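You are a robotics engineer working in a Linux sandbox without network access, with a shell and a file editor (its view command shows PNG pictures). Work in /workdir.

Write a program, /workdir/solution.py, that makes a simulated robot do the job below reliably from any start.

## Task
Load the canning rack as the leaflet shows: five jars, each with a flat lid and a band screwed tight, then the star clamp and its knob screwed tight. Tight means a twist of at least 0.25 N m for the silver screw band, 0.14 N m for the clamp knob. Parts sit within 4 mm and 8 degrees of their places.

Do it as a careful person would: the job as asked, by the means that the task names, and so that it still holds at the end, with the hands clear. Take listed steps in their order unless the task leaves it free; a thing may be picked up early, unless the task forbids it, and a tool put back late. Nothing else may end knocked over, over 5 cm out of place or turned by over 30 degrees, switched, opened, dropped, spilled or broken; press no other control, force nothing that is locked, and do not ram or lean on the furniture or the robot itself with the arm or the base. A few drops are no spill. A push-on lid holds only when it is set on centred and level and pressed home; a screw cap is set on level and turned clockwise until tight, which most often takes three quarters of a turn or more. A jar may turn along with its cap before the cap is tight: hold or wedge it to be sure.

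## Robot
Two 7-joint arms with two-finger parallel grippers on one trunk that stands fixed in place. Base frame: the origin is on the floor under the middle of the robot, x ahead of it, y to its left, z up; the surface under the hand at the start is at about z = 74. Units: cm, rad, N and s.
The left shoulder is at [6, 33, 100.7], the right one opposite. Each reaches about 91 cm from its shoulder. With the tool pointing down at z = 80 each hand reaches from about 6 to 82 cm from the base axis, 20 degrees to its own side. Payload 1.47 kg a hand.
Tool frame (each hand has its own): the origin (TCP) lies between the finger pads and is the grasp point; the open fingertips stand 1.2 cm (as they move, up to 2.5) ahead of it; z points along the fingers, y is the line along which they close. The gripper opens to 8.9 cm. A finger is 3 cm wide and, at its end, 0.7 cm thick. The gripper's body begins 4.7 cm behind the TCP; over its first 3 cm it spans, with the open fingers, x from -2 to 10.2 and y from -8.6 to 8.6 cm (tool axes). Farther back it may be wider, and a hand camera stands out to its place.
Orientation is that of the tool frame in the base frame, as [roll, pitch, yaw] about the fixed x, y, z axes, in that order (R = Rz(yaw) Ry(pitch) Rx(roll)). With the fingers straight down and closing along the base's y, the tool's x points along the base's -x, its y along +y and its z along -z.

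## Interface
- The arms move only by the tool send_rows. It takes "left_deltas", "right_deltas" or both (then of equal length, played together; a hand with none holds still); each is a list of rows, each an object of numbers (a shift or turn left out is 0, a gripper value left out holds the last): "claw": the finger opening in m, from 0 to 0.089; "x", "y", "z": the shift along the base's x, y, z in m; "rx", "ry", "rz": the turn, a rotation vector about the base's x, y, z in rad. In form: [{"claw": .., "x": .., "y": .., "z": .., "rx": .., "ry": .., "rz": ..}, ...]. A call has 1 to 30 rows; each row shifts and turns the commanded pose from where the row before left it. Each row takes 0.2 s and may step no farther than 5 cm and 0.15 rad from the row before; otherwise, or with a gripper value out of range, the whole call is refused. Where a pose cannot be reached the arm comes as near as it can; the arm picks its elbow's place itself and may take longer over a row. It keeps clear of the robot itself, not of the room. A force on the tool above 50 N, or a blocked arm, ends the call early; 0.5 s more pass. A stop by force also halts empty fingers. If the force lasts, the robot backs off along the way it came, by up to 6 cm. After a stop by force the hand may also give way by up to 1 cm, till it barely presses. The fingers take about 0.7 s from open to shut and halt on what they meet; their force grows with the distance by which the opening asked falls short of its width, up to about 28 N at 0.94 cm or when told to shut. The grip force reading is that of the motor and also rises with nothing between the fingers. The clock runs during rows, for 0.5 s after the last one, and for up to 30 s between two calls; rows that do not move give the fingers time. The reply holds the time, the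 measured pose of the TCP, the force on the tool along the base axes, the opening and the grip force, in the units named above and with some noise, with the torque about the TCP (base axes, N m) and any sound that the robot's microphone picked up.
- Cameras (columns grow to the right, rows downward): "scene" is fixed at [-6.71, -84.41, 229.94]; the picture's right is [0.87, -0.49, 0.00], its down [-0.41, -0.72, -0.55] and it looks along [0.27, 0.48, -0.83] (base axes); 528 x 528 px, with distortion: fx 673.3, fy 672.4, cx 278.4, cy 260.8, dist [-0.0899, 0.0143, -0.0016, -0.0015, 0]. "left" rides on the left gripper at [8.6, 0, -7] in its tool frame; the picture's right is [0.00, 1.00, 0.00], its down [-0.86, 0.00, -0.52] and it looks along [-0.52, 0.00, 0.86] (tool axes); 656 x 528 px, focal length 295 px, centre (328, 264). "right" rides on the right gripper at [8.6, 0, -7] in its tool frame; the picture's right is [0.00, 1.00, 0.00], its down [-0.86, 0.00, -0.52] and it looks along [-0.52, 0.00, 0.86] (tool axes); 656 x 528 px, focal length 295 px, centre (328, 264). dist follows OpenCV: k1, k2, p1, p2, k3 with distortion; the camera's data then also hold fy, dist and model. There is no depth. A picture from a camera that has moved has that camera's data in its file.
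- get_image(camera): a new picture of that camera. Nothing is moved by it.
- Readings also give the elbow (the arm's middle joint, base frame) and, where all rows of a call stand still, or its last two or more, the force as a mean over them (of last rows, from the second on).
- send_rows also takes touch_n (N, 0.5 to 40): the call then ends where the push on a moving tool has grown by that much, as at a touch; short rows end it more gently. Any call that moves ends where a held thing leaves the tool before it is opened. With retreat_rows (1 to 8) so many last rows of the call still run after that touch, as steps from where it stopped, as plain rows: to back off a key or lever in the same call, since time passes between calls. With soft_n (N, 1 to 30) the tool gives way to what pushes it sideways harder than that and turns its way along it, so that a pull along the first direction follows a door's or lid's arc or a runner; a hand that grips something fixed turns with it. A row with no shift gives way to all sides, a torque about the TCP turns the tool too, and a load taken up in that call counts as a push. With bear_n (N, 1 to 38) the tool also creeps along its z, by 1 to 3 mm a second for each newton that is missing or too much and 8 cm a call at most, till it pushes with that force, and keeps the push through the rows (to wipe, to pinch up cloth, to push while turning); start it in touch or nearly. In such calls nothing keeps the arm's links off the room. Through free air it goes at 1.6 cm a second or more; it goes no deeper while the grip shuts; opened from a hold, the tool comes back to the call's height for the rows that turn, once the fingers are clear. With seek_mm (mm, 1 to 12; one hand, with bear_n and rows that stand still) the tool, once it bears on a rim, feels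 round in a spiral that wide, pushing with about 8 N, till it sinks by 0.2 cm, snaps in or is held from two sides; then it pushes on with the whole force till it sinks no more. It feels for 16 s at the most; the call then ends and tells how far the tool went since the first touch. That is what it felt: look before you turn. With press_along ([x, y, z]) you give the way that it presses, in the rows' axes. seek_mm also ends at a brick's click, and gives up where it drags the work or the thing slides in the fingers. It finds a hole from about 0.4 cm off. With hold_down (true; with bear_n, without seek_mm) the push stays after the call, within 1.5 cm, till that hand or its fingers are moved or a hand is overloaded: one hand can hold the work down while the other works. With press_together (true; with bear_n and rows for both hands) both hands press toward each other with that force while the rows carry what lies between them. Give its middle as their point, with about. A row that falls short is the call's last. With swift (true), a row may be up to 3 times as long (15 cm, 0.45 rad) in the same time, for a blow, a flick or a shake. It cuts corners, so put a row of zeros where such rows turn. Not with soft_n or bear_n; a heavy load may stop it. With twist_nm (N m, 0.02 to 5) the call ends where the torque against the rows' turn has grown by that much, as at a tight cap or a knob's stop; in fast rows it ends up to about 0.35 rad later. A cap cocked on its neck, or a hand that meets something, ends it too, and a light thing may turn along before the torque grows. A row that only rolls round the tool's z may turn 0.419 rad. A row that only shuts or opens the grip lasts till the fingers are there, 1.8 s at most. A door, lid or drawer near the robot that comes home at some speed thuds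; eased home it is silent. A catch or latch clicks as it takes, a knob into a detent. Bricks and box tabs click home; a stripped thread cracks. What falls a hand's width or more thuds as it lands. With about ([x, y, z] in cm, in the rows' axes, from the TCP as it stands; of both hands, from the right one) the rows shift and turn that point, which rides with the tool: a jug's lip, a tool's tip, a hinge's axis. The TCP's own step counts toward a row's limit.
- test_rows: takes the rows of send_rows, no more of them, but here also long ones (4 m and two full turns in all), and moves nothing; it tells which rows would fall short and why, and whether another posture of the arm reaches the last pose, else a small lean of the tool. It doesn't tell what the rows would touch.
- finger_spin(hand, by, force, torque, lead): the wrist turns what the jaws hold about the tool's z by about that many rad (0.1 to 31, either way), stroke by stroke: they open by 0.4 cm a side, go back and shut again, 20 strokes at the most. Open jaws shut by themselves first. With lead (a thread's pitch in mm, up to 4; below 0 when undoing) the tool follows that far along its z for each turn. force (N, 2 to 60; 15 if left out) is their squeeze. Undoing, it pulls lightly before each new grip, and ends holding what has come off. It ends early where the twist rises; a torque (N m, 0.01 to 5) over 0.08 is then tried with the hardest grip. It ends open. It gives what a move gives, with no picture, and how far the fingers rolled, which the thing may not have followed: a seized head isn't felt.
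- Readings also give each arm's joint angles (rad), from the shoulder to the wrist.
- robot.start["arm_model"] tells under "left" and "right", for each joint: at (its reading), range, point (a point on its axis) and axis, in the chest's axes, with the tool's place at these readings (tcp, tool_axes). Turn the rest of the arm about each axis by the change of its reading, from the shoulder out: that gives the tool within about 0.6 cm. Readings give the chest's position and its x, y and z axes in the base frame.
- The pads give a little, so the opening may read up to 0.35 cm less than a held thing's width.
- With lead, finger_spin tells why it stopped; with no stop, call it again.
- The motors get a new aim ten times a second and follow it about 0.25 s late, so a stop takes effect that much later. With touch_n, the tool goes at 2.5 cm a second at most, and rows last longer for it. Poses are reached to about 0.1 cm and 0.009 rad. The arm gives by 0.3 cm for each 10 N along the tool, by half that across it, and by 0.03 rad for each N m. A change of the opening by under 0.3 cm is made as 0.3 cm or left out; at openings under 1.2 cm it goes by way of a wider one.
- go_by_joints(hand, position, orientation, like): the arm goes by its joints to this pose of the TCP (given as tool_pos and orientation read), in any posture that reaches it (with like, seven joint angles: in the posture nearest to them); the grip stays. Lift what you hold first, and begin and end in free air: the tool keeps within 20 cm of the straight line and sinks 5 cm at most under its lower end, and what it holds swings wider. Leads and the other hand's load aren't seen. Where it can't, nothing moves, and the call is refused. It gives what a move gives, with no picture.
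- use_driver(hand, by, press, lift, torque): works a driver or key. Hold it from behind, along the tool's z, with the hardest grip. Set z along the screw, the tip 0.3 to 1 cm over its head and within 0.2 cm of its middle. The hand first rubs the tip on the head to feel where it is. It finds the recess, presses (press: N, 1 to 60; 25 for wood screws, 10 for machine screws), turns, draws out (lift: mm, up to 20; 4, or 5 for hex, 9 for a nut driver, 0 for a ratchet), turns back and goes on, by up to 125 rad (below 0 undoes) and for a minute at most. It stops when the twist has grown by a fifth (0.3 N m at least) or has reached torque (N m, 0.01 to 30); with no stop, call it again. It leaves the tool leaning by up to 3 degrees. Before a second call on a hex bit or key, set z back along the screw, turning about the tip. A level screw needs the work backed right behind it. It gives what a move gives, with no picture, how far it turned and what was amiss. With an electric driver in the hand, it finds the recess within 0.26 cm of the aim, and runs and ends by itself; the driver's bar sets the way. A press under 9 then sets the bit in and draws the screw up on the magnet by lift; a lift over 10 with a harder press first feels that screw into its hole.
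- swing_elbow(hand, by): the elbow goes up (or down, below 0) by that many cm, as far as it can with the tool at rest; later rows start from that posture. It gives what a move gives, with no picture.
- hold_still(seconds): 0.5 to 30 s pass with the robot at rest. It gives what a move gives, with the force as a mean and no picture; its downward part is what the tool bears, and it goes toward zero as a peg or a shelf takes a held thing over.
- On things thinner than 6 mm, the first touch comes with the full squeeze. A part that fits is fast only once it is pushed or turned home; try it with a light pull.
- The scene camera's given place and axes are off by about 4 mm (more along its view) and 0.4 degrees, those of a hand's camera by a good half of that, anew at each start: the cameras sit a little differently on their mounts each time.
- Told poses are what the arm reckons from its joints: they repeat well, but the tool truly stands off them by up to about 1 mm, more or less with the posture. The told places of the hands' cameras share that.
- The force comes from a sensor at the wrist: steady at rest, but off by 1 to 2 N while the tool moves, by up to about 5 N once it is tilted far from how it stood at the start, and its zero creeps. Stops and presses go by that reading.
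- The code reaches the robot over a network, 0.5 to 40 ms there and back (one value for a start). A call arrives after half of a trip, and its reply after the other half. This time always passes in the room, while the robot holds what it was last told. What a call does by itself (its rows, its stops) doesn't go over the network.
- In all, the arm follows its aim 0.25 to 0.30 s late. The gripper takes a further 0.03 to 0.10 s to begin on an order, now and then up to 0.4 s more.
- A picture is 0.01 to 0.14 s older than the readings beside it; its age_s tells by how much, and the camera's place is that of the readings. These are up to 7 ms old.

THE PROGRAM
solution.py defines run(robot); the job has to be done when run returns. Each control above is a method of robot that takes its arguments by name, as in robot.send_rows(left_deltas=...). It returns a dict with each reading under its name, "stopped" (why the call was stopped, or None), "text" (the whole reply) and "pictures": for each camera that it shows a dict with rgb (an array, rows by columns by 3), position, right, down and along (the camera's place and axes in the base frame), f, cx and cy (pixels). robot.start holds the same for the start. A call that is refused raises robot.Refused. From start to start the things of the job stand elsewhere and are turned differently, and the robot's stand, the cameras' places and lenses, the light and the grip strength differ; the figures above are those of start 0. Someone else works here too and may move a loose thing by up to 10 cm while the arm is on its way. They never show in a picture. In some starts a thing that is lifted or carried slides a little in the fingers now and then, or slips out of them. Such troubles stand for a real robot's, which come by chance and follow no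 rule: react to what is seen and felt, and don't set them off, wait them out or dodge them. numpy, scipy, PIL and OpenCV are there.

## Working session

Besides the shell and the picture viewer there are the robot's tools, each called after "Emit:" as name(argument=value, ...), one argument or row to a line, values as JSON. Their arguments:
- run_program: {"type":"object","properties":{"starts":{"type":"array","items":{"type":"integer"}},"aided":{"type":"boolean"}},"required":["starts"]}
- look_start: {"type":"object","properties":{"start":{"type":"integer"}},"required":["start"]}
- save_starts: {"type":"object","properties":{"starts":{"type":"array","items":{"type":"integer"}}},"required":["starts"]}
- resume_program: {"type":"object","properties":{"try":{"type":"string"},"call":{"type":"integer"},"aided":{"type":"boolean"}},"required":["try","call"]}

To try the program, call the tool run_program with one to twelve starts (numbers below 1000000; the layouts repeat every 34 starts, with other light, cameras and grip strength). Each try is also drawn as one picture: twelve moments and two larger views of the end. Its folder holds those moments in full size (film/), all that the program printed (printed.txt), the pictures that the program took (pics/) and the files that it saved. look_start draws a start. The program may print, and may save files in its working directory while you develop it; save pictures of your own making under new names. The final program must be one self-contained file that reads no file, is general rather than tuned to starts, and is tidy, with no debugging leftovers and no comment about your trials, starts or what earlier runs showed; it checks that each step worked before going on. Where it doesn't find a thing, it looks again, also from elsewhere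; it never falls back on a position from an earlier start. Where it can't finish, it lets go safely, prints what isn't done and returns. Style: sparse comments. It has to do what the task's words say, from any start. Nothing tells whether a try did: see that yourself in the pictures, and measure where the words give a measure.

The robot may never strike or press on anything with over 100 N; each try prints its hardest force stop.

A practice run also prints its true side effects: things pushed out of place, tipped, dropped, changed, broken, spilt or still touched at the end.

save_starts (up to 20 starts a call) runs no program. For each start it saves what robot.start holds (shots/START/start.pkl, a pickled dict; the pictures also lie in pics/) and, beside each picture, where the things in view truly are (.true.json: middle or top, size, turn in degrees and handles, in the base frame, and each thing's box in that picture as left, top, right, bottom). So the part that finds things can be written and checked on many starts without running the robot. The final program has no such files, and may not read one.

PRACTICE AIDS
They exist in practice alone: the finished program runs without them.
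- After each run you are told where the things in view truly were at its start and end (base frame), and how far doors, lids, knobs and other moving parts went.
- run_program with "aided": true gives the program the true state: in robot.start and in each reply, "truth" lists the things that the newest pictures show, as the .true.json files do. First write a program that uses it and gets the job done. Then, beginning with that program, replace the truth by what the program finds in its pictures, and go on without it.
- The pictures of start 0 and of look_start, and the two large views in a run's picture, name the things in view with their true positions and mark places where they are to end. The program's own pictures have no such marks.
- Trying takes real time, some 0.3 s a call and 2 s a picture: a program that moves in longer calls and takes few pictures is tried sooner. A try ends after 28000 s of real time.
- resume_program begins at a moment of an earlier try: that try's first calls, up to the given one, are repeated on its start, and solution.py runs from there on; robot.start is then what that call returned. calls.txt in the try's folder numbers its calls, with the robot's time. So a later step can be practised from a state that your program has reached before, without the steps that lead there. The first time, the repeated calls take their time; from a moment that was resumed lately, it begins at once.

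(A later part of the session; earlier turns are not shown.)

```bash
cd /workdir && cat src/a_head.py src/b_view.py src/b2_find.py
```

```text
"""Load a canning rack: jars, lids, bands, star clamp and knob, in the leaflet's order."""
from collections import Counter
from dataclasses import dataclass

import cv2
import numpy as np
from scipy.ndimage import gaussian_filter1d, maximum_filter1d, minimum_filter1d
from scipy.optimize import least_squares
from scipy.sparse import csr_matrix
from scipy.sparse.csgraph import dijkstra
from scipy.spatial.transform import Rotation

TABLE = 74.0
UP = np.array([0.0, 0.0, 1.0])
FIFTH = 2 * np.pi / 5
CAMERA = np.array([8.6, 0.0, -7.0])
CAMERA_AXES = np.array([[0, -0.856, -0.517], [1, 0, 0], [0, -0.517, 0.856]])


class Trouble(Exception):
    """A step did not work out."""


def spin(vector):
    return Rotation.from_rotvec(vector).as_matrix()


def frame(yaw, lean=0.0):
    """Tool axes with the camera towards yaw and the fingers leaning that way."""
    return spin([0, 0, yaw]) @ spin([0, -lean, 0]) @ np.diag([1.0, -1.0, -1.0])


def wrap(angle, period=2 * np.pi):
    return (angle + period / 2) % period - period / 2


def heading(angle):
    return np.stack([np.cos(angle), np.sin(angle), np.zeros_like(angle)], -1)


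def at(point, z):
    return np.array([point[0], point[1], z], float)


def apart(a, b):
    return float(np.hypot(a[0] - b[0], a[1] - b[1]))


def tip_length(gap):
    """How far the fingertips stand ahead of the TCP at this opening."""
    return np.sqrt(5.5 ** 2 - (gap / 2 - 0.9) ** 2) - 3.0


def ring(radius, z=0.0, centre=(0, 0, 0), count=72):
    """An outline: rows of point and outward normal."""
    out = heading(np.linspace(0, 2 * np.pi, count, endpoint=False))
    return np.hstack([np.add(centre, z * UP) + radius * out, out])


def edge(start, end, count):
    normal = np.cross(np.subtract(end, start), UP)
    return np.hstack([np.linspace(start, end, count), np.tile(normal / np.linalg.norm(normal), (count, 1))])


def fivefold(*outlines):
    one = np.vstack(outlines).reshape(-1, 3)
    return np.vstack([(one @ spin(k * FIFTH * UP).T).reshape(-1, 6) for k in range(5)])


class View:
    """A hand camera's picture, with the hand itself masked out."""

    def __init__(self, picture, mount, gap):
        self.picture = picture
        self.rgb = cv2.GaussianBlur(picture["rgb"].astype(np.float32), (0, 0), 0.7) + 6
        self.free = np.ones(self.rgb.shape[:2], np.float32)
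        self.layers = {}
        self.remount(np.zeros(6))
        tool = self.axes @ CAMERA_AXES.T
        tip = tip_length(gap)
        for side in (-1, 1):
            finger = [(x, side * (gap / 2 + y), tip - back) for x in (-1.5, 1.5)
                      for y, back in ((-0.2, 0), (0.8, 0), (1.7, 4.3), (1.9, 6.5), (-0.2, 6.5))]
            corners = self.project(self.eye + (finger - CAMERA) @ tool.T)
            cv2.fillConvexPoly(self.free, cv2.convexHull(corners.astype(np.int32)), 0)
        self.free[int(picture["cy"] + 0.68 * picture["f"]):] = 0
        self.remount(mount)

    def remount(self, mount):
        told = np.column_stack([self.picture[k] for k in ("right", "down", "along")])
        self.eye = self.picture["position"] + told @ mount[:3]
        self.axes = told @ spin(mount[3:])

    def project(self, points):
        local = (points - self.eye) @ self.axes
        depth = np.maximum(local[..., 2:], 1e-3)
        return local[..., :2] / depth * self.picture["f"] + [self.picture["cx"], self.picture["cy"]]

    def layer(self, name):
        """A named edge feature, or a tint: a weighted sum of the colours' logarithms."""
        if name not in self.layers:
            r, _, b = np.moveaxis(self.rgb, 2, 0)
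            if name == "shade":
                self.layers[name] = -np.sqrt(b)
            elif name == "blueness":
                self.layers[name] = (b - r) / np.sqrt(b + r)
            elif name == "colour":
                self.layers[name] = np.sqrt(self.rgb)
            else:
                self.layers[name] = np.log(self.rgb) @ np.float32(name)
        return self.layers[name]

    def sample(self, name, points):
        """Values of a layer at a table of points, and which of them are in sight."""
        pixels = self.project(points).astype(np.float32)
        values, seen = (cv2.remap(image, pixels, None, cv2.INTER_LINEAR) for image in (self.layer(name), self.free))
        return values, seen > 0.99


@dataclass
class Fit:
    pos: np.ndarray
    yaw: float
    support: float
    growth: float
    edges: np.ndarray


def fit(view, layer, outline, pos, yaw=0.0, reach=0.6, swing=0.0):
    """Slide (and turn by up to swing) a level outline onto the picture's edges."""
    pos, pitch = np.array(pos, float), 0.02
    for _ in range(2):
        arms, normals = (outline.reshape(-1, 2, 3) @ spin(yaw * UP).T).swapaxes(0, 1)
        slopes = np.column_stack([normals[:, :2], np.cross(arms, normals)[:, 2]])
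        span = int((1.5 * reach + swing * abs(slopes[:, 2]).max() + 0.3) / pitch)
        offsets = np.arange(-span, span + 1) * pitch
        values, seen = view.sample(layer, (pos + arms)[:, None] + offsets[:, None] * normals[:, None])
        pixel = np.linalg.norm(pos - view.eye) / view.picture["f"]
        rise = gaussian_filter1d(values, 0.7 * pixel / pitch, axis=1, order=1) * pixel / pitch
        strength = np.linalg.norm(rise, axis=2) if rise.ndim == 3 else np.maximum(-rise, 0)
        strength *= minimum_filter1d(seen, int(5 * pixel / pitch) + 1, axis=1)

        steps = np.arange(-reach, reach + 1e-6, min(0.07, reach / 3))
        turns = np.linspace(-swing, swing, 2 * int(np.ceil(swing / 0.012)) + 1)
        tries = np.stack(np.meshgrid(steps, steps, turns), -1).reshape(-1, 3)
        rays = np.arange(len(outline))
        votes = np.sqrt(strength)[rays, np.rint(tries @ slopes.T / pitch).astype(int) + span]
        change = tries[votes.sum(1).argmax()]

        window = int(2.2 * pixel / pitch)
        near = np.rint(slopes @ change / pitch).astype(int)[:, None] + span + np.arange(-window, window + 1)
        near = np.clip(near, 1, 2 * span - 1)
        best = strength[rays[:, None], near].argmax(1)
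        before, peak, after = (strength[rays, near[rays, best] + k] for k in (-1, 0, 1))
        found = offsets[near[rays, best]] + pitch * (after - before) / np.maximum(4 * peak - 2 * (before + after), 1e-6)
        good = (best > 0) & (best < 2 * window) & (peak > 0.12) & (peak >= np.maximum(before, after))
        if good.sum() < 12:
            return Fit(pos, yaw, 0.0, 0.0, np.zeros((0, 2)))
        # A common offset of all edges is allowed for, as blur and glare widen things.
        terms = np.column_stack([slopes * [1, 1, swing > 0], np.ones(len(rays))])
        change = np.append(change, 0.0)
        for _ in range(6):
            weights = good * np.minimum(peak, 1) / (1 + ((found - terms @ change) / (0.6 * pixel)) ** 2)
            change = np.linalg.solve((terms.T * weights) @ terms + np.diag([0.01, 0.01, 0.01, 1]), (terms.T * weights) @ found)
        good &= abs(found - terms @ change) < pixel
        edges = view.project(pos + arms + found[:, None] * normals)[good]
        pos, yaw = pos + [*change[:2], 0], yaw + change[2]
        reach, swing = 0.09, min(swing, 0.012)
    return Fit(pos, yaw, good.mean(), change[3], edges)


def fit_mount(views, edges, centre, radius):
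    """The camera's offset on its mount, from several views of one level circle."""
    def errors(guess):
        out = [guess[:3] / 0.25, guess[3:6] / 0.005, [guess[8] / 0.05]]
        for view, pixels in zip(views, edges):
            view.remount(guess[:6])
            lens = view.picture
            rays = np.column_stack([(pixels - [lens["cx"], lens["cy"]]) / lens["f"], np.ones(len(pixels))]) @ view.axes.T
            hits = view.eye + rays * (centre[2] - view.eye[2]) / rays[:, 2:]
            out.append((np.linalg.norm(hits[:, :2] - guess[6:8], axis=1) - radius - guess[8]) / 0.1)
        return np.concatenate(out)

    result = least_squares(errors, [0] * 6 + [*centre[:2], 0], x_scale=[1] * 3 + [0.03] * 3 + [1] * 3)
    return result.x[:6], 0.1 * np.sqrt(np.mean(result.fun[7:] ** 2))


@dataclass(eq=False)
class Kind:
    """A part's shape, look and grip; heights count from its underside."""
    name: str
    radius: float
    height: float
    tint: tuple
    patch: tuple  # height, inner and outer radius of the tinted patch, radius clear of it
    layer: str
    outline: np.ndarray
    rests: tuple  # heights at which it may be found
    seat: float = TABLE  # height at which it meets the rack
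    width: float = 0.0
    tips: float = 0.0  # height of the fingertips in the grip
    max_lean: float = 0.45
    pitch: float = 0.0
    turns: float = 0.0  # angle from the thread's start to its stop


@dataclass(eq=False)
class Part:
    kind: Kind
    pos: np.ndarray
    yaw: float = 0.0

    @property
    def disc(self):
        return (*self.pos[:2], self.kind.radius, self.pos[2] + self.kind.height)


ARM_SIDES = edge((2.2, -0.69, 0.3), (6.4, -0.69, 0.3), 10), edge((6.4, 0.69, 0.3), (2.2, 0.69, 0.3), 10)
HOLE = ring(3.06, 2.65)
RACK = Kind("rack", 11.0, 3.1, (-1, 0, 1), (3.1, 0, 10.5, 12.0), "colour", ring(11.0, 3.1, count=150), (TABLE,))
JAR = Kind("jar", 2.9, 7.2, (1, -1, 0), (6.3, 0, 1.8, 3.2), "shade", ring(2.33, 6.45), (TABLE,), 74.7, 5.8, 3.6)
LID = Kind("lid", 2.4, 0.5, (0, 1, -1), (0.5, 0, 2.1, 2.7), "colour", ring(2.41, 0.45), (75.8, TABLE), 81.6, 4.8, -0.8, 0.3)
BAND = Kind("band", 2.8, 1.5, (0, 0, 1), (1.5, 2.05, 2.6, 3.1), "shade", ring(1.99, 1.5), (TABLE,),
            81.1, 5.5, 0.3, 0.2, 0.38, 6.4)
STAR = Kind("star", 7.0, 1.6, (-1, 0, 1), (1.0, 0.8, 1.8, 7.5), "blueness", fivefold(*ARM_SIDES), (76.2, TABLE), 82.25, 3.3, 0.55)
KNOB = Kind("knob", 1.7, 2.6, (-1, 0, 0.4), (1.8, 0, 1.3, 2.2), "blueness", ring(1.65, 1.8), (TABLE,),
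            84.75, 3.36, 0.4, 0.45, 0.15, 38.0)
CELL = 0.25


def floor_grid(centre, half, cell=CELL):
    steps = np.arange(-half, half + cell, cell)
    return centre + np.stack(np.meshgrid(steps, steps, [0], indexing="ij"), -1)[:, :, 0]


def steepness(view, points):
    away = view.eye - points
    return away[..., 2] / np.linalg.norm(away, axis=-1)


def ring_mean(image, seen, inner, outer):
    count = int(outer / CELL)
    radii = np.hypot(*np.mgrid[-count:count + 1, -count:count + 1]) * CELL
    kernel = ((radii >= inner) & (radii <= outer)).astype(np.float32)
    total, share = (cv2.filter2D(np.float32(a), -1, kernel / kernel.sum(), borderType=cv2.BORDER_CONSTANT)
                    for a in (image * seen, seen))
    return np.where(share > 0.5, total / np.maximum(share, 0.1), np.nan)


def contrast_plan(views, kind, grid):
    """How strongly the kind's tinted patch stands out at each place of the grid."""
    _, inner, outer, beyond = kind.patch
    total, weight = 0.0, 1e-3
    for view in views:
        image, seen = view.sample(kind.tint, grid)
        around = ring_mean(image, seen, beyond, beyond + 0.7)
        if kind is BAND:
            around = np.maximum(around, ring_mean(image, seen, 0, 1.5))
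        contrast = ring_mean(image, seen, inner, outer) - around
        trust = np.isfinite(contrast) * np.maximum(steepness(view, grid) - 0.4, 0) ** 2
        total, weight = total + trust * np.fmax(contrast, 0) ** 2, weight + trust
    return np.sqrt(total / weight)


def star_yaw(view, pos):
    angles = np.linspace(0, 2 * np.pi, 180, endpoint=False)
    values, seen = view.sample(STAR.tint, pos + np.arange(3, 6, 0.5)[:, None, None] * heading(angles))
    return np.angle(np.sum(seen * (values > 0.5) * np.exp(5j * angles))) / 5


def measure(view, part, reach=0.6):
    """Fit the part's outline near its place."""
    kind = part.kind
    found = fit(view, kind.layer, kind.outline, part.pos, part.yaw, reach, 0.06 * (kind is STAR))
    print("  measure", kind.name, found.pos.round(2), (found.pos - part.pos)[:2].round(2), "yaw %.3f sup %.2f scale %.3f" % (found.yaw, found.support, found.growth))  # dev
    return found


def recognise(view, part):
    """The place of a part on the rack, if the picture shows it there."""
    def tint(weights, radius, height):
        return np.median(view.sample(weights, part.pos + ring(radius, height)[None, :, :3])[0])

    if part.kind is KNOB:  # dark and grey where the star's blue hub was
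        dark = tint((0, 0, 1), 1.15, 0.0) < np.log(np.median(view.rgb[..., 2])) + 0.5
        return part.pos if dark and tint(STAR.tint, 1.15, 0.0) < 0.4 else None
    found = measure(view, part)
    if part.kind in (JAR, LID):
        seen = found.support > 0.35 and tint(part.kind.tint, 1.4, part.kind.patch[0]) > 0.7
    else:
        seen = found.support > 0.7
    return found.pos if seen else None


def search(views, kind, centre, half, count, taken=()):
    """Up to count parts of a kind at the centre's height: tinted patches with the right outline."""
    grid = floor_grid(centre + kind.patch[0] * UP, half + kind.patch[3])
    score = contrast_plan(views, kind, grid)

    def clear(pos, radius):
        score[np.linalg.norm(grid[..., :2] - pos[:2], axis=2) < radius] = 0

    for disc in taken:
        clear(disc, disc[2] + 0.5)
    found = []
    for _ in range(20 + 4 * count):
        if score.max() < 0.25 or len(found) == count:
            break
        part = Part(kind, at(grid[np.unravel_index(score.argmax(), score.shape)], centre[2]))
        top = score.max()  # dev
        clear(part.pos, 1.5 if kind.radius < 5 else 5)
        rim = part.pos + kind.outline[None, :, :3]
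        for view in sorted(views, key=lambda v: -v.sample("shade", rim)[1].mean() * steepness(v, part.pos))[:3]:
            part.yaw = star_yaw(view, part.pos) if kind is STAR else 0.0
            shape = fit(view, kind.layer, kind.outline, part.pos, part.yaw, 0.9, 0.06 * (kind is STAR))
            STAT.append((kind.name, part.pos[:2].round(1), round(top, 2), round(shape.support, 2), round(shape.growth, 2)))  # dev
            if shape.support > (0.45 if kind is RACK else 0.8):
                found.append(Part(kind, shape.pos, shape.yaw))
                clear(shape.pos, 1.8 * kind.radius)
                break
    return found


STAT = []  # dev
def find_leaflet(views, rack):
    """Points along the foot of the leaflet, the large pale patch behind the rack."""
    grid = floor_grid(at(rack.pos, TABLE), 50)
    distance = np.linalg.norm(grid - rack.pos, axis=2)
    total, weight = 0.0, 1e-3
    for view in views:
        image, seen = view.sample(RACK.tint, grid)
        trust = seen * np.maximum(steepness(view, grid) - 0.5, 0) ** 2
        total, weight = total + trust * image, weight + trust
    plan = total / weight
    pale = plan > np.median(plan[distance < 10]) - 0.35
    pale &= (weight > 0.01) & (distance > 12.5) & (grid[..., 0] > rack.pos[0] + 5)
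    count, labels, stats, _ = cv2.connectedComponentsWithStats(cv2.morphologyEx(np.uint8(pale), cv2.MORPH_OPEN, np.ones((5, 5))))
    paper = np.isin(labels, [k for k in range(1, count) if stats[k, cv2.CC_STAT_AREA] * CELL ** 2 > 100])
    return np.array([grid[paper[:, k].argmax(), k] for k in range(0, len(grid), 4) if paper[:, k].any()]).reshape(-1, 3)
```

```bash
cd /workdir && cat src/c_arm.py src/d_bench.py
```

```text
JOINT_STIFFNESS = np.array([1500, 1500, 1000, 1000, 1000, 800, 800.0])
EASY_POSTURE = [-0.55, -0.6, 0.0, 2.5, 0.0, 1.1, 0.0]


def grip_pose(kind, pos, yaw, lean):
    """Tool pose that holds a part at pos; a leaning hand takes it near the fingertips' low corner."""
    axes = frame(yaw, lean)
    shift = min(0.7, 2 * lean)
    floor = pos[2] + 0.42 if kind is STAR else max(pos[2] - 0.85, TABLE + (0.0 if kind is LID else 0.1))
    tips = at(pos, max(pos[2] + kind.tips, floor + (1.5 - shift) * np.sin(lean)))
    return tips + axes @ [shift, 0, -tip_length(kind.width)], yaw, lean


def view_pose(target, height, yaw, lean, slant=0.17):
    """Tool pose at that height from which the camera looks down on the target."""
    axes = frame(yaw, lean)
    slant = max(slant, min(lean, 0.26))
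    ray, camera = axes @ [-np.sin(slant), 0, np.cos(slant)], axes @ CAMERA
    return target + ray * (height + camera[2] - target[2]) / ray[2] - camera, yaw, lean


def lifted(pose, by):
    return (pose[0] + by * UP, *pose[1:])


def level(pose, height):
    return (at(pose[0], height), *pose[1:])


def hand_points(pose, gap):
    """Points on the outside of the fingers, the gripper's body and the camera."""
    tip = tip_length(gap)
    profile = (0, 0), (0.75, 0), (1.05, 1.7), (1.3, 3.3), (2.3, 4.6), (4.15, 5.9), (4.15, 9)
    points = [(x, side * (gap / 2 + out), tip - back) for x in (-1.5, 0, 1.5) for side in (-1, 1) for out, back in profile]
    points += [(x, y, -4.7) for x in (-2, 0, 2, 4, 6, 8, 10.2) for y in (-4.7, -2.3, 0, 2.3, 4.7)]
    points += [(x, y, -8) for x in (-5.7, 11) for y in (-4, 0, 4)]
    return pose[0] + np.array(points) @ frame(*pose[1:]).T


class Arm:
    def __init__(self, robot, side, readings):
        self.robot, self.side, self.readings = robot, side, readings
        self.model = robot.start["arm_model"][side]
        self.shoulder = np.add(robot.start["chest position"], self.model["point"][0])
        self.mount = np.zeros(6)
        self.calibrated = False
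        self.held = None
        self.offset, self.twist = np.zeros(3), 0.0  # how the held part lies in the hand

    def read(self, name):
        return np.array(self.readings[f"{self.side}_{name}"], float)

    pos = property(lambda self: self.read("tool_pos"))
    force = property(lambda self: self.read("contact_force"))
    torque = property(lambda self: self.read("wrist_torque"))
    gap = property(lambda self: float(self.read("finger_gap")))
    axes = property(lambda self: Rotation.from_euler("xyz", self.read("orientation")).as_matrix())
    lean = property(lambda self: np.arcsin(self.axes[2, 0]))
    pose = property(lambda self: (self.pos, self.yaw, self.lean))
    wound = property(lambda self: abs(self.read("joint angles")[2]) > 1.2)

    @property
    def yaw(self):
        """The tool's yaw, unwrapped by the wrist's roll."""
        roll = self.read("joint angles")[6] * np.sign(self.model["axis"][6][2])
        guess = self.bearing(self.pos) + roll
        return guess + wrap(np.arctan2(self.axes[1, 0], self.axes[0, 0]) - guess)

    def bearing(self, point):
        return np.arctan2(point[1] - self.shoulder[1], point[0] - self.shoulder[0])

    def reaches(self, pose):
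        z = frame(*pose[1:])[:, 2]
        line = pose[0] - 24.7 * z - self.shoulder
        out = line - z * (line @ z)
        return 20.0 < np.linalg.norm(line - 7.6 * out / np.linalg.norm(out)) < 64.0

    def send(self, rows, **options):
        """Play rows; returns why the arm stopped early, or None."""
        for i in range(0, len(rows), 30):
            reply = self.robot.send_rows(**{self.side + "_deltas": rows[i:i + 30]}, **options)
            self.readings.update(reply)
            if reply["stopped"]:
                return reply["stopped"]
        return None

    @staticmethod
    def row(shift=(0, 0, 0), turn=(0, 0, 0)):
        values = [*(np.array(shift) / 100), *turn]
        return dict(zip(("x", "y", "z", "rx", "ry", "rz"), map(float, values)))

    def path(self, poses, step=4.5, start=None):
        """Rows from the present pose through poses of (position, yaw, lean)."""
        rows, axes = [], frame(*start[1:]) if start else self.axes
        last = np.hstack(start or self.pose)
        for pose in poses:
            change = np.hstack(pose) - last
            count = int(max(np.linalg.norm(change[:3]) / step, np.linalg.norm(change[3:]) / 0.13)) + 1
            for k in range(1, count + 1):
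                turned = frame(*(last + change * k / count)[3:])
                rows.append(self.row(change[:3] / count, Rotation.from_matrix(turned @ axes.T).as_rotvec()))
                axes = turned
            last = last + change
        return rows

    def move(self, *poses, step=4.5):
        """Go through poses in free air."""
        stopped = self.send(self.path(poses, step) + [{}])
        if not stopped and np.linalg.norm(self.pos - poses[-1][0]) > 0.2:
            stopped = self.send(self.path(poses[-1:], step) + [{}])
        if stopped or np.linalg.norm(self.pos - poses[-1][0]) > 0.5:
            raise Trouble(f"the {self.side} arm did not arrive ({stopped})")

    def unwind(self):
        """Bring a drifted elbow back before the shoulder runs out of travel."""
        try:
            self.readings.update(self.robot.go_by_joints(
                hand=self.side, position=self.pos.tolist(), orientation=self.read("orientation").tolist(), like=EASY_POSTURE))
        except self.robot.Refused as refusal:
            print("The elbow stays as it is:", refusal)

    def feel(self, pose, touch, step=0.5):
        """Go to a pose, or as far as a touch; tells whether there was one."""
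        return bool(self.send(self.path([pose], step), touch_n=touch))

    def jaws(self, gap):
        self.send([{"claw": float(np.clip(gap, 0, 8.9)) / 100}])

    def grips(self, kind):
        return abs(self.gap - kind.width) < 0.35 and self.read("finger_force") > 5

    def look(self):
        return View(self.robot.get_image(camera=self.side)["pictures"][self.side], self.mount, self.gap)

    def compliance(self):
        """Shift of the aim (cm) per newton of force on the tool."""
        turn, shift, points, axes = np.eye(3), np.zeros(3), [], []
        joints = zip(self.model["point"], self.model["axis"], self.read("joint angles") - self.model["at"])
        for point, axis, angle in joints:
            points.append(turn @ point + shift)
            axes.append(turn @ axis)
            about = spin(axes[-1] * angle)
            turn, shift = about @ turn, about @ (shift - points[-1]) + points[-1]
        levers = np.cross(axes, turn @ self.model["tcp"] + shift - np.array(points))
        return (levers.T / JOINT_STIFFNESS) @ levers / 100 + self.axes @ np.diag([0.015, 0.015, 0.03]) @ self.axes.T

    def load(self, force, rounds=3):
        """Shift the aim until the force on the tool reads as given."""
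        for _ in range(rounds):
            missing = force - self.force
            if abs(missing).max() < 1.0:
                break
            self.send([self.row(-self.compliance() @ missing / 2)] * 2 + [{}])


CLEAR = 87.5  # height above everything on the table
MIDDLE = np.array([58.0, 12.0, TABLE])
PARKS = {"left": (35.0, 52.0, 103.0), "right": (35.0, -50.0, 103.0)}
SURVEYS = (
    {"left": ((37, 52), (63, 52), (63, 16), (37, 14)), "right": ((37, -26), (63, -26))},
    {"left": ((49, 66), (68, 36), (48, 33)), "right": ((49, -4), (66, -8), (50, -43))},
)
COUNTS = ((STAR, 1), (BAND, 5), (LID, 5), (JAR, 5), (KNOB, 1))
POST = 5  # stations 0 to 4 are the holes
LEANS = np.arange(0, 0.76, 0.05)


def cruise(lean):
    """TCP height at which the hand passes over everything."""
    return grip_pose(BAND, CLEAR * UP, 0.0, lean)[0][2]


def cheapest_way(cost, start, goal):
    """Cells of the cheapest way through a table of costs."""
    cells = np.arange(cost.size).reshape(cost.shape)
    sources = cells[1:-1, 1:-1].ravel()
    steps = [(a, b) for a in (-1, 0, 1) for b in (-1, 0, 1) if a or b]
    targets = np.concatenate([sources + a * cost.shape[1] + b for a, b in steps])
    lengths = np.repeat(np.hypot(*np.transpose(steps)), len(sources))
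    graph = csr_matrix((lengths * cost.flat[targets], (np.tile(sources, len(steps)), targets)), (cost.size, cost.size))
    _, before = dijkstra(graph, indices=start, return_predecessors=True)
    way = [goal]
    while before[way[-1]] >= 0:
        way.append(before[way[-1]])
    return way[::-1]


class Bench:
    """What stands where, and how the arms get about to see it."""

    def __init__(self, robot):
        self.robot = robot
        readings = dict(robot.start)
        self.arms = [Arm(robot, side, readings) for side in ("left", "right")]
        self.rack = None
        self.rack_known = False
        self.leaflet = None
        self.table = None
        self.stands = []
        self.loose = []
        self.surveyed = 0
        self.stacks = [[] for _ in range(POST + 1)]

    # Room and reach

    def station(self, index, kind=RACK):
        """Where a part of this kind meets the rack."""
        return at(self.rack.pos + 7.5 * (index != POST) * heading(self.rack.yaw + index * FIFTH), kind.seat)

    def obstacles(self, around=None):
        """Discs (x, y, radius, top) over the rack and all parts but those right at around."""
        placed = [Part(kind, self.station(index, kind)) for index, stack in enumerate(self.stacks) for kind in stack]
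        discs = [part.disc for part in self.loose + placed] + [(*self.rack.pos[:2], 0.8, 85.2)]
        return [disc for disc in discs if around is None or apart(disc, around) > 1.5] + [self.rack.disc]

    def clearance(self, points, discs):
        """Least room between the points and the discs or the leaflet."""
        discs = np.array(discs)
        beside = np.linalg.norm(points[:, None, :2] - discs[:, :2], axis=2) - discs[:, 2]
        away = points[:, None] - self.leaflet - (points[:, None, 2:] - TABLE) * [0.55, 0, 1]
        before = np.maximum(abs(away[..., 1]) - 1, -away[..., 0]) - 0.5
        return min(np.maximum(beside, points[:, 2:] - discs[:, 3]).min(), before.min(initial=np.inf))

    def yaws(self, arm, kind, pos, lean):
        """Yaws at which the arm can take or leave a part at pos, best first."""
        rated, top, discs = [], cruise(lean), self.obstacles(pos)
        for turn in np.arange(-2.0, 2.01, 0.1):
            yaw = arm.bearing(pos) + turn
            pose = grip_pose(kind, pos, yaw, lean)
            if all(map(arm.reaches, (pose, level(pose, top), view_pose(pos, top, yaw, lean)))):
                room = self.clearance(hand_points(pose, kind.width + 1.4), discs)
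                if room > 0.3:
                    rated.append((min(room, 1.5) - 0.4 * abs(turn), yaw))
        return [yaw for _, yaw in sorted(rated, reverse=True)]

    def best_yaw(self, arm, kind, pos, lean):
        for yaw in self.yaws(arm, kind, pos, lean):
            return yaw
        raise Trouble(f"there is no room for the hand with the {kind.name}")

    def plan(self, part, goal):
        """The arm and the least lean that take the part straight to the goal."""
        for lean in LEANS[LEANS < part.kind.max_lean + 0.01]:
            for arm in self.arms:
                if self.yaws(arm, part.kind, part.pos, lean) and self.yaws(arm, part.kind, goal, lean):
                    return arm, lean
        return None

    def free_spots(self, part):
        """Places on the table where a part can be set down, roomy and near ones first."""
        discs, spots = self.obstacles(part.pos) + self.stands, []
        for x in np.arange(30.0, 86, 2):
            for y in np.arange(-44.0, 66, 2):
                room = min(apart((x, y), disc) - disc[2] for disc in discs) - part.kind.radius
                if room > 1.5 and cv2.pointPolygonTest(self.table, (x, y), False) >= 0:
                    spots.append((min(room, 5) - 0.1 * apart((x, y), part.pos), x, y))
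        return [np.array([x, y, TABLE]) for _, x, y in sorted(spots, reverse=True)]

    def route(self, arm, start, goal, radius):
        """Spots on the table from start to goal, round what stands in the way where that is worth it."""
        grid = floor_grid(MIDDLE, 64, 1.0)
        discs = np.array(self.obstacles() + self.stands + [(x, y, 4.0, CLEAR) for x, y, _ in self.leaflet[::3]])
        over = np.linalg.norm(grid[:, :, None, :2] - discs[:, :2], axis=3) < discs[:, 2] + radius + 2.5
        cost = 1 + (over * (discs[:, 3] - TABLE) / 2).max(2) + 2 * np.maximum(self.table[..., 0].min() - grid[..., 0], 0)
        reach = max(apart(start, arm.shoulder), apart(goal, arm.shoulder), 64)
        cost += 4 * np.maximum(np.linalg.norm((grid - arm.shoulder)[..., :2], axis=2) - reach, 0)
        cells = grid.reshape(-1, 3)
        ends = [np.linalg.norm(cells - end, axis=1).argmin() for end in (start, goal)]
        between = gaussian_filter1d(cells[cheapest_way(cost, *ends)], 2.0, axis=0, mode="nearest")[2:-2]
        return np.vstack([at(start, TABLE), between, at(goal, TABLE)])

    def carry(self, arm, goal, yaw, lean):
        """Bring the held part over the goal no higher than needed, so that it cannot fall far."""
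        kind, start = arm.held.kind, arm.pos + arm.axes @ arm.offset
        spots = self.route(arm, start, goal, kind.radius)
        underside = np.vstack([ring(share * kind.radius, count=24)[:, :3] for share in (0.3, 0.65, 1)])
        discs, poses, rises = self.obstacles() + self.stands, [], []
        for spot, facing in zip(spots, np.linspace(arm.yaw, yaw, len(spots))):
            poses.append((spot - frame(facing, lean) @ arm.offset, facing, lean))
            points = np.vstack([hand_points(poses[-1], kind.width), spot + underside])
            rise = TABLE + 1.2 - points[:, 2].min()
            while rise < 14 and self.clearance(points + rise * UP, discs) < (1.9 if kind is JAR else 1.4):
                rise += 0.2
            rises.append(rise)
        rises[0] = max(rises[0], start[2] - TABLE)
        poses = list(map(lifted, poses, maximum_filter1d(rises, 7)))
        arm.move(poses[0], step=1.0)
        arm.move(*poses[-1:0:-3][::-1], step=4.8)

    def travel(self, arm, pose):
        """Rise, cross over and come down to a pose, with the other arm out of the way."""
        for other in self.arms:
            if other is not arm:
                self.park(other)
        self.cross(arm, pose)

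    @staticmethod
    def cross(arm, pose):
        top = cruise(max(arm.lean, pose[2]))
        arm.move(level(arm.pose, max(top, arm.pos[2])), level(pose, max(top, pose[0][2])), pose)

    def park(self, arm):
        home = np.array(PARKS[arm.side])
        if np.linalg.norm(arm.pos - home) > 1:
            self.cross(arm, (home, arm.bearing(home), 0.0))
        if arm.wound:
            arm.unwind()

    def look_from(self, arm, pose):
        if arm.wound:
            self.park(arm)
        self.travel(arm, pose)
        return arm.look()

    def views(self, arm, target, height, yaw, lean, slant=0.17):
        """Pictures of the target from above, from a new place each time."""
        for facing, rise in ((yaw, 0), (arm.bearing(target) + 0.4, 4), (arm.bearing(target) - 0.4, 9)):
            for tilt in lean + LEANS[:8]:
                pose = view_pose(target, height + rise, facing, tilt, slant)
                if arm.reaches(pose):
                    yield self.look_from(arm, pose)
                    break

    # Finding things

    def listed(self):
        return len(self.loose) + sum(map(len, self.stacks))

    def taken(self, but=None):
        """Discs in which no further part is looked for: known things and the leaflet's drawings."""
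        return [part.disc for part in self.loose + [self.rack] if part is not but] + [(x + 8, y, 8) for x, y, _ in self.leaflet]

    def survey(self):
        """Look the table over and list the rack and all parts that are not on it yet."""
        self.robot.tag = "survey"  # dev
        views = []
        for stops in SURVEYS:
            for arm in self.arms:
                views += [self.look_from(arm, (np.array([x, y, 104.0]), 0.0, 0.1 + x / 190)) for x, y in stops[arm.side]]
            if not self.rack_known:
                self.rack = next(iter(search(views, RACK, MIDDLE, 45, 1)), self.rack)
            if self.rack is None:
                continue
            if self.leaflet is None:
                self.leaflet = find_leaflet(views, self.rack)
            self.loose, missing = [], []
            for kind, count in COUNTS:
                count -= sum(stack.count(kind) for stack in self.stacks)
                for rest in kind.rests:
                    found = search(views, kind, at(MIDDLE, rest), 58, count, self.taken()) if count else []
                    self.loose += found
                    count -= len(found)
                missing += [kind.name] * count
            print("  loose", [(p.kind.name, *p.pos.round(1).tolist()) for p in self.loose])  # dev
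            self.surveyed = self.listed()
            if not missing:
                return
        if self.rack is None:
            raise Trouble("the rack was not found")
        print("Not in sight:", ", ".join(missing))

    def calibrate(self, arm):
        """Work out how the camera sits on the hand, from views of a band."""
        self.robot.tag = "cal"  # dev
        bands = [part for part in self.loose if part.kind is BAND]
        for band in sorted(bands, key=lambda part: abs(apart(part.pos, arm.shoulder) - 48)):
            views, edges, top = [], [], band.pos + BAND.height * UP
            for height, turn, slant in ((90, -1.5, 0.17), (99, -1.5, 0.17), (90, -1.3, 0.6),
                                        (90, 1.3, 0.6), (99, 1.5, 0.17), (90, 1.5, 0.17)):
                pose = view_pose(top, height, arm.bearing(top) + turn, 0.0, slant)
                if arm.reaches(pose) and self.clearance(hand_points(pose, 8.9), self.obstacles()) > 1:
                    view = self.look_from(arm, pose)
                    found = measure(view, band, 0.9)
                    if found.support > 0.7:
                        views.append(view)
                        edges.append(found.edges)
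            if len(views) >= 5:
                mount, error = fit_mount(views, edges, top, 1.99)
                print("mount", arm.side, mount.round(4), error)  # dev
                if error < 0.05:
                    arm.mount, arm.calibrated = mount, True
                    return
        raise Trouble(f"the {arm.side} camera could not be calibrated")

    def rack_yaw(self, view):
        """The rack's turn, from its empty holes and the tops of what stands in the others."""
        rings = []
        for index, stack in enumerate(self.stacks[:POST]):
            outline = (stack[-1].outline if stack else HOLE)[::2].copy()
            outline[:, :3] += 7.5 * heading(index * FIFTH) + (stack[-1].seat - TABLE if stack else 0) * UP
            rings.append(outline)
        alike = all(stack == self.stacks[0] for stack in self.stacks[:POST])
        turns = (np.arange(-3, 4) if alike else np.arange(-17, 18)) * FIFTH / 7
        fits = [fit(view, "colour", np.vstack(rings), self.rack.pos, self.rack.yaw + turn, 0.1, 0.1) for turn in turns]
        best = max(fits, key=lambda found: found.support)
        print("  holes", (best.pos - self.rack.pos).round(2), "yaw %.3f sup %.2f" % (best.yaw, best.support))  # dev
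        return best.yaw if best.support > 0.35 else None

    def find_rack(self, arm, lean=0.0):
        """Measure the rack from above, following it if it has been moved."""
        self.robot.tag = "rack"  # dev
        for _ in range(3):
            target = self.rack.pos + RACK.height * UP
            for view in self.views(arm, target, 94.0, arm.bearing(target), lean, 0.26):
                rim = measure(view, self.rack, 1.0)
                if rim.support > 0.4:
                    self.rack_known &= apart(rim.pos, self.rack.pos) < 0.2
                    self.rack.pos = rim.pos
                    yaw = self.rack.yaw if self.rack_known else self.rack_yaw(view)
                    if yaw is not None:
                        self.rack.yaw, self.rack_known = yaw, True
                        return
                    continue
                found = search([view], RACK, self.rack.pos, 13, 1)
                if found:
                    self.rack.pos, self.rack_known = found[0].pos, False
                    break
            else:
                break
        raise Trouble("the rack could not be measured")

    def inspect(self, arm, part, yaw, lean):
        """Measure a loose part from above, following it if it has been moved."""
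        kind = part.kind
        self.robot.tag = "inspect " + kind.name  # dev
        target = part.pos + kind.height * UP
        for view in self.views(arm, target, cruise(lean), yaw, lean, 0.3 if kind is STAR else 0.17):
            rays = [(rest - part.pos[2]) / (view.eye[2] - target[2]) * (view.eye - target) for rest in kind.rests]
            fits = [measure(view, Part(kind, part.pos + ray, part.yaw), 1.0) for ray in rays]
            found = max(fits, key=lambda f: f.support - abs(f.growth))
            if found.support > 0.75:
                part.pos, part.yaw = found.pos, found.yaw
                return
            for rest in kind.rests:
                for moved in search([view], kind, at(part.pos, rest), 13, 1, self.taken(part)):
                    part.pos, part.yaw = moved.pos, moved.yaw
                    raise Trouble(f"the {kind.name} has been moved")
        self.loose.remove(part)
        raise Trouble(f"the {kind.name} is gone from its place")

    def behold(self, arm, kind, pos, facing, lean):
        """Where a part is seen that should lie on the rack at pos; None if it is not there."""
        self.robot.tag = "confirm " + kind.name  # dev
        height = cruise(lean) + (4 if kind in (STAR, KNOB) else 0.5)
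        for view in self.views(arm, pos + kind.height * UP, height, facing, lean, 0.3 if kind is STAR else 0.17):
            found = recognise(view, Part(kind, pos, self.rack.yaw))
            if found is not None:
                return found
        return None
```

```bash
cd /workdir && cat src/e_job.py
```

```text
FLAT = np.pi / 7  # angle between the band's flats
TWISTS = {BAND: (0.32, 0.28), KNOB: (0.2, 0.16)}  # aimed at, and least accepted


class Job(Bench):
    """The handling of the parts, step by step."""

    def __init__(self, robot):
        super().__init__(robot)
        self.turned = Counter()
        self.tight = set()
        self.steps = []

    # Picking and placing

    def pick(self, arm, part, lean):
        kind = part.kind
        yaw = self.best_yaw(arm, kind, part.pos, lean)
        arm.jaws(kind.width + 1.4)
        self.inspect(arm, part, yaw, lean)
        pose = grip_pose(kind, part.pos, yaw, lean)
        self.robot.tag = "hover " + kind.name  # dev
        self.travel(arm, lifted(pose, kind.height - kind.tips + 1.0))
        found = measure(arm.look(), part)
        if found.support < 0.4 or apart(found.pos, part.pos) > 0.5:
            raise Trouble(f"the {kind.name} is no longer under the hand")
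        if arm.feel(pose, 4.0):
            if arm.pos[2] - pose[0][2] > 1.0:
                raise Trouble(f"the fingers met something above the {kind.name}")
            part.pos[2] += max(arm.pos[2] - pose[0][2], 0)
        arm.jaws(kind.width - 0.55)  # not shut, so that a slipping part is not flicked away
        if not arm.grips(kind):
            raise Trouble(f"the {kind.name} was not gripped")
        arm.held, arm.offset, arm.twist = part, arm.axes.T @ (part.pos - arm.pos), part.yaw - arm.yaw
        self.loose.remove(part)

    def lower(self, arm, pos, yaw, lean, touch, slack=np.inf):
        """Set the held part down at pos, feeling for a hole if it stops early; returns how high it rests."""
        kind, height = arm.held.kind, (pos - frame(yaw, lean) @ arm.offset)[2]
        self.carry(arm, pos, yaw, lean)
        free = arm.force
        touched = arm.feel(level(arm.pose, height - 0.6), touch, 0.2)
        if arm.pos[2] - height > slack and arm.grips(kind):
            print("seek", (arm.pos[2] - height).round(2))  # dev
            arm.send([{}] * 3, bear_n=5, seek_mm=3, press_along=[0, 0, -1])
            arm.load(free)
            arm.feel(level(arm.pose, height - 0.6), touch, 0.15)
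        print("lower", kind.name, (arm.pos + arm.axes @ arm.offset - pos).round(2), arm.force)  # dev
        if not arm.grips(kind):
            raise Trouble(f"the {kind.name} slipped out of the hand")
        if not touched:
            raise Trouble(f"nothing bears the {kind.name}")
        return arm.pos[2] - height

    @staticmethod
    def release(arm, kind):
        arm.held = None
        arm.jaws(kind.width + 1.0)
        arm.move(lifted(arm.pose, kind.height - kind.tips + 0.3), step=1.5)

    def set_down(self, arm, pos, lean):
        """Leave the held part on the table."""
        part = arm.held
        self.lower(arm, pos, self.best_yaw(arm, part.kind, pos, lean), lean, 4.0)
        part.pos, part.yaw = pos, arm.yaw + arm.twist
        self.loose.append(part)
        self.release(arm, part.kind)

    def hand_over(self, parts, goal):
        """Move one of the parts to a free spot on the table from where it can be taken to the goal."""
        for part in parts:
            kind, spots = part.kind, self.free_spots(part)
            for lean in LEANS:
                for arm in self.arms:
                    for pos in spots if self.yaws(arm, kind, part.pos, lean) else ():
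                        if self.yaws(arm, kind, pos, lean) and self.plan(Part(kind, pos), goal):
                            self.pick(arm, part, lean)
                            return self.set_down(arm, pos, lean)
        raise Trouble(f"the {parts[0].kind.name} is out of reach")

    def choose(self, kind, index):
        """A part for a station, and the arm and lean that take it there."""
        if self.listed() < self.surveyed or not any(part.kind is kind for part in self.loose):
            self.survey()
        goal = self.station(index, kind)
        for _ in range(2):
            parts = sorted((p for p in self.loose if p.kind is kind), key=lambda p: apart(p.pos, goal))
            if not parts:
                raise Trouble(f"no {kind.name} is in sight")
            plans = [(part, *plan) for part in parts for plan in [self.plan(part, goal)] if plan]
            if plans:
                return min(plans, key=lambda plan: plan[2])
            self.hand_over(parts, goal)
        raise Trouble(f"the {kind.name} is out of reach")

    def fetch(self, kind, index):
        """Measure a station and pick up a part for it; returns the arm, its lean and the part's goal."""
        part, arm, lean = self.choose(kind, index)
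        self.find_rack(arm, lean)
        goal = self.station(index, kind)
        if kind is BAND:
            lid = self.behold(arm, LID, at(goal, LID.seat), self.best_yaw(arm, kind, goal, lean), lean)
            if lid is None:
                self.stacks[index].remove(LID)
                raise Trouble("the lid is gone from its jar")
            goal = at(lid, kind.seat)
        self.pick(arm, part, lean)
        return arm, lean, goal

    def leave(self, arm, index, goal, lean):
        """Let go of the held part and see that it lies at its station."""
        kind = arm.held.kind
        self.release(arm, kind)
        if self.behold(arm, kind, goal, arm.yaw, lean) is None:
            raise Trouble(f"the {kind.name} is not in its place")
        self.stacks[index].append(kind)

    # Screwing

    @staticmethod
    def sweep(arm, part, lean):
        """The range of yaw over which the hand can turn a part."""
        middle, most = arm.bearing(part.pos), 0.1
        while most < 1.75 and all(arm.reaches(grip_pose(part.kind, part.pos, middle + side * (most + 0.1), lean))
                                  for side in (-1, 1)):
            most += 0.1
        return middle - most, middle + most

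    def grip_for(self, part, arms):
        """The arm and the lean that give the longest strokes on a part."""
        options = [(arm, lean) for lean in LEANS[:5] for arm in arms if self.yaws(arm, part.kind, part.pos, lean)]
        if not options:
            raise Trouble(f"the {part.kind.name} is out of reach")
        return max(options, key=lambda option: np.ptp(self.sweep(option[0], part, option[1])) - 4 * option[1])

    @staticmethod
    def arc(part, start, end, lean, pitch=0.0):
        turns = np.linspace(0, end - start, int(abs(end - start) / 0.125) + 2)
        return [grip_pose(part.kind, part.pos + turn / (2 * np.pi) * pitch * UP, start + turn, lean) for turn in turns]

    def regrip(self, arm, part, yaw, lean):
        """Open, turn to yaw round the part and close again; returns the free force and torque."""
        arm.held = None
        arm.jaws(part.kind.width + 0.9)
        arm.move(*self.arc(part, arm.yaw, yaw, lean))
        zero = arm.force, arm.torque
        arm.jaws(0)
        if not arm.grips(part.kind):
            raise Trouble(f"the {part.kind.name} is not between the fingers")
        return zero

    def stroke(self, arm, part, index, start, end, lean, free, push, limit):
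        """Turn the gripped part along its thread; tells whether it met a stop."""
        kind = part.kind
        arm.load(free + push * UP, 1)
        poses = self.arc(part, start, end, lean, kind.pitch)
        stopped = arm.send(arm.path(poses[1:], start=poses[0]), twist_nm=limit)
        self.turned[index] += start - arm.yaw
        print("stroke", arm.pos, round(self.turned[index], 2), arm.force, arm.torque, stopped)  # dev
        arm.load(free, 2)
        part.pos[2] = self.height(kind, index)
        return bool(stopped)

    def height(self, kind, index):
        """How high a band or the knob stands on its thread by now."""
        return kind.seat - np.clip(self.turned[index], 0, kind.turns) / (2 * np.pi) * kind.pitch

    def run_down(self, arm, part, index, lean):
        """Screw a part down to its stop; one that binds early is backed off again."""
        kind = part.kind
        low, high = self.sweep(arm, part, lean)
        while self.turned[index] < kind.turns + 12:
            free, _ = self.regrip(arm, part, high, lean)
            push = 6 if kind is BAND else 3
            if self.stroke(arm, part, index, high, low, lean, free, push, 0.08):
                if self.turned[index] > 0.75 * kind.turns:
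                    return
                free, _ = self.regrip(arm, part, low, lean)
                self.stroke(arm, part, index, low, min(high, low + self.turned[index] + 1), lean, free, 6, 0.5)
                self.turned[index] = max(self.turned[index], 0)
                raise Trouble(f"the {kind.name} binds on its thread")
        self.turned[index] = kind.turns
        raise Trouble(f"the {kind.name} does not run up against a stop")

    def on_flats(self, arm, band, lean):
        """A yaw at which the fingers lie on two of the band's flats, closing along the rack's rim."""
        low, high = self.sweep(arm, band, lean)
        middle, radial = (low + high) / 2, np.arctan2(*(band.pos - self.rack.pos)[1::-1])
        first = np.clip(middle + wrap(radial + np.pi / 2 - middle, np.pi) + 0.15, low + 0.5, high - FLAT)
        wave = 0.0
        for share in (0, 1 / 3, 2 / 3):
            self.regrip(arm, band, first + share * FLAT, lean)
            wave -= (arm.gap - BAND.width) * np.exp(2j * np.pi * share)
        return first + np.angle(wave) / (2 * np.pi) % 1 * FLAT

    def tighten(self, arm, part, lean):
        """Twist in small steps up to the torque aimed at; a jar is wedged in its hole meanwhile."""
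        aim, least = TWISTS[part.kind]
        best = 0.0
        for attempt in range(4):
            yaw = self.on_flats(arm, part, lean) if part.kind is BAND else arm.bearing(part.pos) + 0.4
            free, idle = self.regrip(arm, part, yaw, lean)
            side = frame(yaw)[:, 1]
            side *= np.sign(np.cross(part.pos - self.rack.pos, side)[2] or 1)
            push = (8.5 + attempt) * UP - 10 * side if part.kind is BAND else 0
            for step in range(10 if part.kind is BAND else 20):
                arm.load(free + push, 1 if step else 3)
                poses = self.arc(part, yaw, yaw - 0.04, lean)
                arm.send(arm.path(poses[1:], start=poses[0]))
                yaw -= 0.04
                if not arm.grips(part.kind):
                    raise Trouble(f"the fingers slipped off the {part.kind.name}")
                twist = (arm.torque - idle + np.cross(arm.pos - part.pos, arm.force - free) / 100)[2]
                print("  twist %.2f" % twist, (arm.force - free).round(1), arm.gap, arm.pos[2])  # dev
                best = max(best, twist)
                if best > aim:
                    break
            arm.load(free)
            if best > (least if attempt else aim):
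                return best
        raise Trouble(f"the {part.kind.name} could not be tightened")

    def screw(self, arm, part, index):
        _, lean = self.grip_for(part, [arm])
        self.run_down(arm, part, index, lean)
        twist = self.tighten(arm, part, lean)
        self.release(arm, part.kind)
        if self.behold(arm, part.kind, part.pos, arm.yaw, lean) is None:
            raise Trouble(f"the {part.kind.name} is not seen on its seat")
        self.tight.add(index)
        print(f"The {part.kind.name} at station {index + 1} is tight: {twist:.2f} N m")

    def return_to(self, kind, index):
        """Bring open fingers round a band or knob that is already on its thread, and screw it on."""
        arm, lean = self.grip_for(Part(kind, self.station(index, kind)), self.arms)
        self.find_rack(arm, lean)
        pos = at(self.station(index), self.height(kind, index))
        yaw = self.best_yaw(arm, kind, pos, lean)
        arm.jaws(kind.width + 1.2)
        pos = self.behold(arm, kind, pos, yaw, lean)
        if pos is None:
            self.stacks[index].remove(kind)
            raise Trouble(f"the {kind.name} has come off")
        pose = grip_pose(kind, pos, yaw, lean)
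        self.travel(arm, lifted(pose, kind.height + 1))
        if arm.feel(pose, 4.0):
            raise Trouble(f"the fingers met something above the {kind.name}")
        self.screw(arm, Part(kind, pos), index)

    # The steps

    def load_jar(self, index):
        arm, lean, goal = self.fetch(JAR, index)
        if self.lower(arm, goal, self.best_yaw(arm, JAR, goal, lean), lean, 7.0, 1.3) > 1.6:
            raise Trouble("the jar did not go into its hole")
        self.leave(arm, index, goal, lean)

    def load_lid(self, index):
        arm, lean, goal = self.fetch(LID, index)
        if self.lower(arm, goal, self.best_yaw(arm, LID, goal, lean), lean, 2.0) > 1.6:
            raise Trouble("the lid met something above the jar")
        self.leave(arm, index, goal, lean)

    def load_band(self, index):
        arm, lean, goal = self.fetch(BAND, index)
        if self.lower(arm, goal, self.best_yaw(arm, BAND, goal, lean), lean, 3.0, 0.35) > 1.2:
            raise Trouble("the band did not go over the lid")
        self.stacks[index].append(BAND)
        self.turned[index] = 0.0
        self.screw(arm, Part(BAND, goal), index)

    def load_star(self, index):
        arm, lean, goal = self.fetch(STAR, index)
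        yaw = self.best_yaw(arm, STAR, goal, lean)
        yaw += wrap(self.rack.yaw - arm.twist - yaw, FIFTH)
        if self.lower(arm, goal, yaw, lean, 4.0, 0.7) > 0.9:
            raise Trouble("the star did not go down the post")
        self.leave(arm, index, goal, lean)

    def load_knob(self, index):
        arm, lean, goal = self.fetch(KNOB, index)
        low, high = self.sweep(arm, Part(KNOB, goal), lean)
        for _ in range(3):
            knob, self.turned[index] = Part(KNOB, goal.copy()), 0.0
            self.lower(arm, goal, high, lean, 3.0, -1.0)
            free = arm.force
            self.stroke(arm, knob, index, high, low, lean, free, 5, 0.08)
            if arm.feel(lifted(arm.pose, 0.8), 4.0, 0.1):  # a light pull tells whether the thread has caught
                arm.load(free)
                self.stacks[index].append(KNOB)
                return self.screw(arm, knob, index)
        raise Trouble("the knob's thread does not catch")

    def resume(self, kind, index):
        """After trouble, see whether the part lies at its station all the same."""
        arm = min(self.arms, key=lambda arm: apart(arm.shoulder, self.rack.pos))
        self.find_rack(arm)
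        goal = self.station(index, kind)
        if self.behold(arm, kind, goal, arm.bearing(goal), 0.0) is not None:
            self.stacks[index].append(kind)

    def advance(self, kind, index):
        loads = {JAR: self.load_jar, LID: self.load_lid, BAND: self.load_band, STAR: self.load_star, KNOB: self.load_knob}
        if kind in self.stacks[index]:
            self.return_to(kind, index)
        else:
            loads[kind](index)

    def prepare(self):
        for arm in self.arms:
            self.park(arm)
        self.survey()
        self.table = cv2.convexHull(np.float32([part.pos[:2] for part in self.loose + [self.rack]]))
        self.stands = [(*part.pos[:2], 8.0, part.disc[3]) for part in self.loose if part.pos[2] > TABLE]
        for arm in self.arms[::-1]:
            if not arm.calibrated:
                self.calibrate(arm)
        self.find_rack(self.arms[0])
        self.steps = []
        for kind in (JAR, LID, BAND):
            places = [part.pos for part in self.loose if part.kind is kind]
            arm = min(self.arms, key=lambda arm: sum(apart(pos, arm.shoulder) for pos in places))
            self.steps += [(kind, index) for index in sorted(range(POST), key=lambda i: -apart(self.station(i), arm.shoulder))]
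        self.steps += [(STAR, POST), (KNOB, POST)]

    def steps_left(self):
        return [(kind, index) for kind, index in self.steps
                if kind not in self.stacks[index] or (kind.pitch and index not in self.tight)]

    def let_go(self, arm, right_here):
        """Empty the hand and bring it clear; a held part goes back on the table."""
        arm.send([{}])
        if arm.held and arm.grips(arm.held.kind):
            part, lean = arm.held, max(arm.lean, 0.0)
            part.pos = arm.pos
            spot = next((pos for pos in self.free_spots(part) if self.yaws(arm, part.kind, pos, lean)), None)
            if right_here or spot is None:
                arm.feel(level(arm.pose, TABLE), 3.0)
            else:
                self.set_down(arm, spot, lean)
        if arm.held or arm.read("finger_force") > 5:
            arm.jaws(max(arm.gap + 1.4, 4.0))
        arm.held = None
        arm.move(level(arm.pose, max(arm.pos[2], cruise(arm.lean))), step=2.0)

    def attempt(self, step, *arguments):
        """Run a step; tells whether it went through."""
        try:
            step(*arguments)
            return True
        except (Trouble, self.robot.Refused) as trouble:
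            print("Trouble:", trouble)
            return False

    def recover(self, kind, index):
        """Free both hands and take stock; tells whether the work can go on."""
        for arm in self.arms:
            if not any(self.attempt(self.let_go, arm, right_here) for right_here in (False, False, True)):
                return False
        if self.listed() < self.surveyed and kind not in self.stacks[index]:
            self.attempt(self.resume, kind, index)
        return True

    def run(self):
        tries = Counter()
        ready = any(self.attempt(self.prepare) for _ in range(3))
        while ready and self.steps_left():
            step = self.steps_left()[0]
            tries[step] += 1
            print("==", step[0].name, step[1])  # dev
            if not self.attempt(self.advance, *step):
                ready = self.recover(*step) and tries[step] < 7
        for arm in self.arms:
            self.attempt(self.park, arm)
        left = Counter(kind.name for kind, _ in self.steps_left())
        if left or not self.steps:
            print("Not done:", ", ".join(f"{count} x {name}" for name, count in left.items()) or "nothing was loaded")
        else:
            print("The rack is loaded.")


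def run(robot):
    robot = Logged(robot)  # dev
    Job(robot).run()
```

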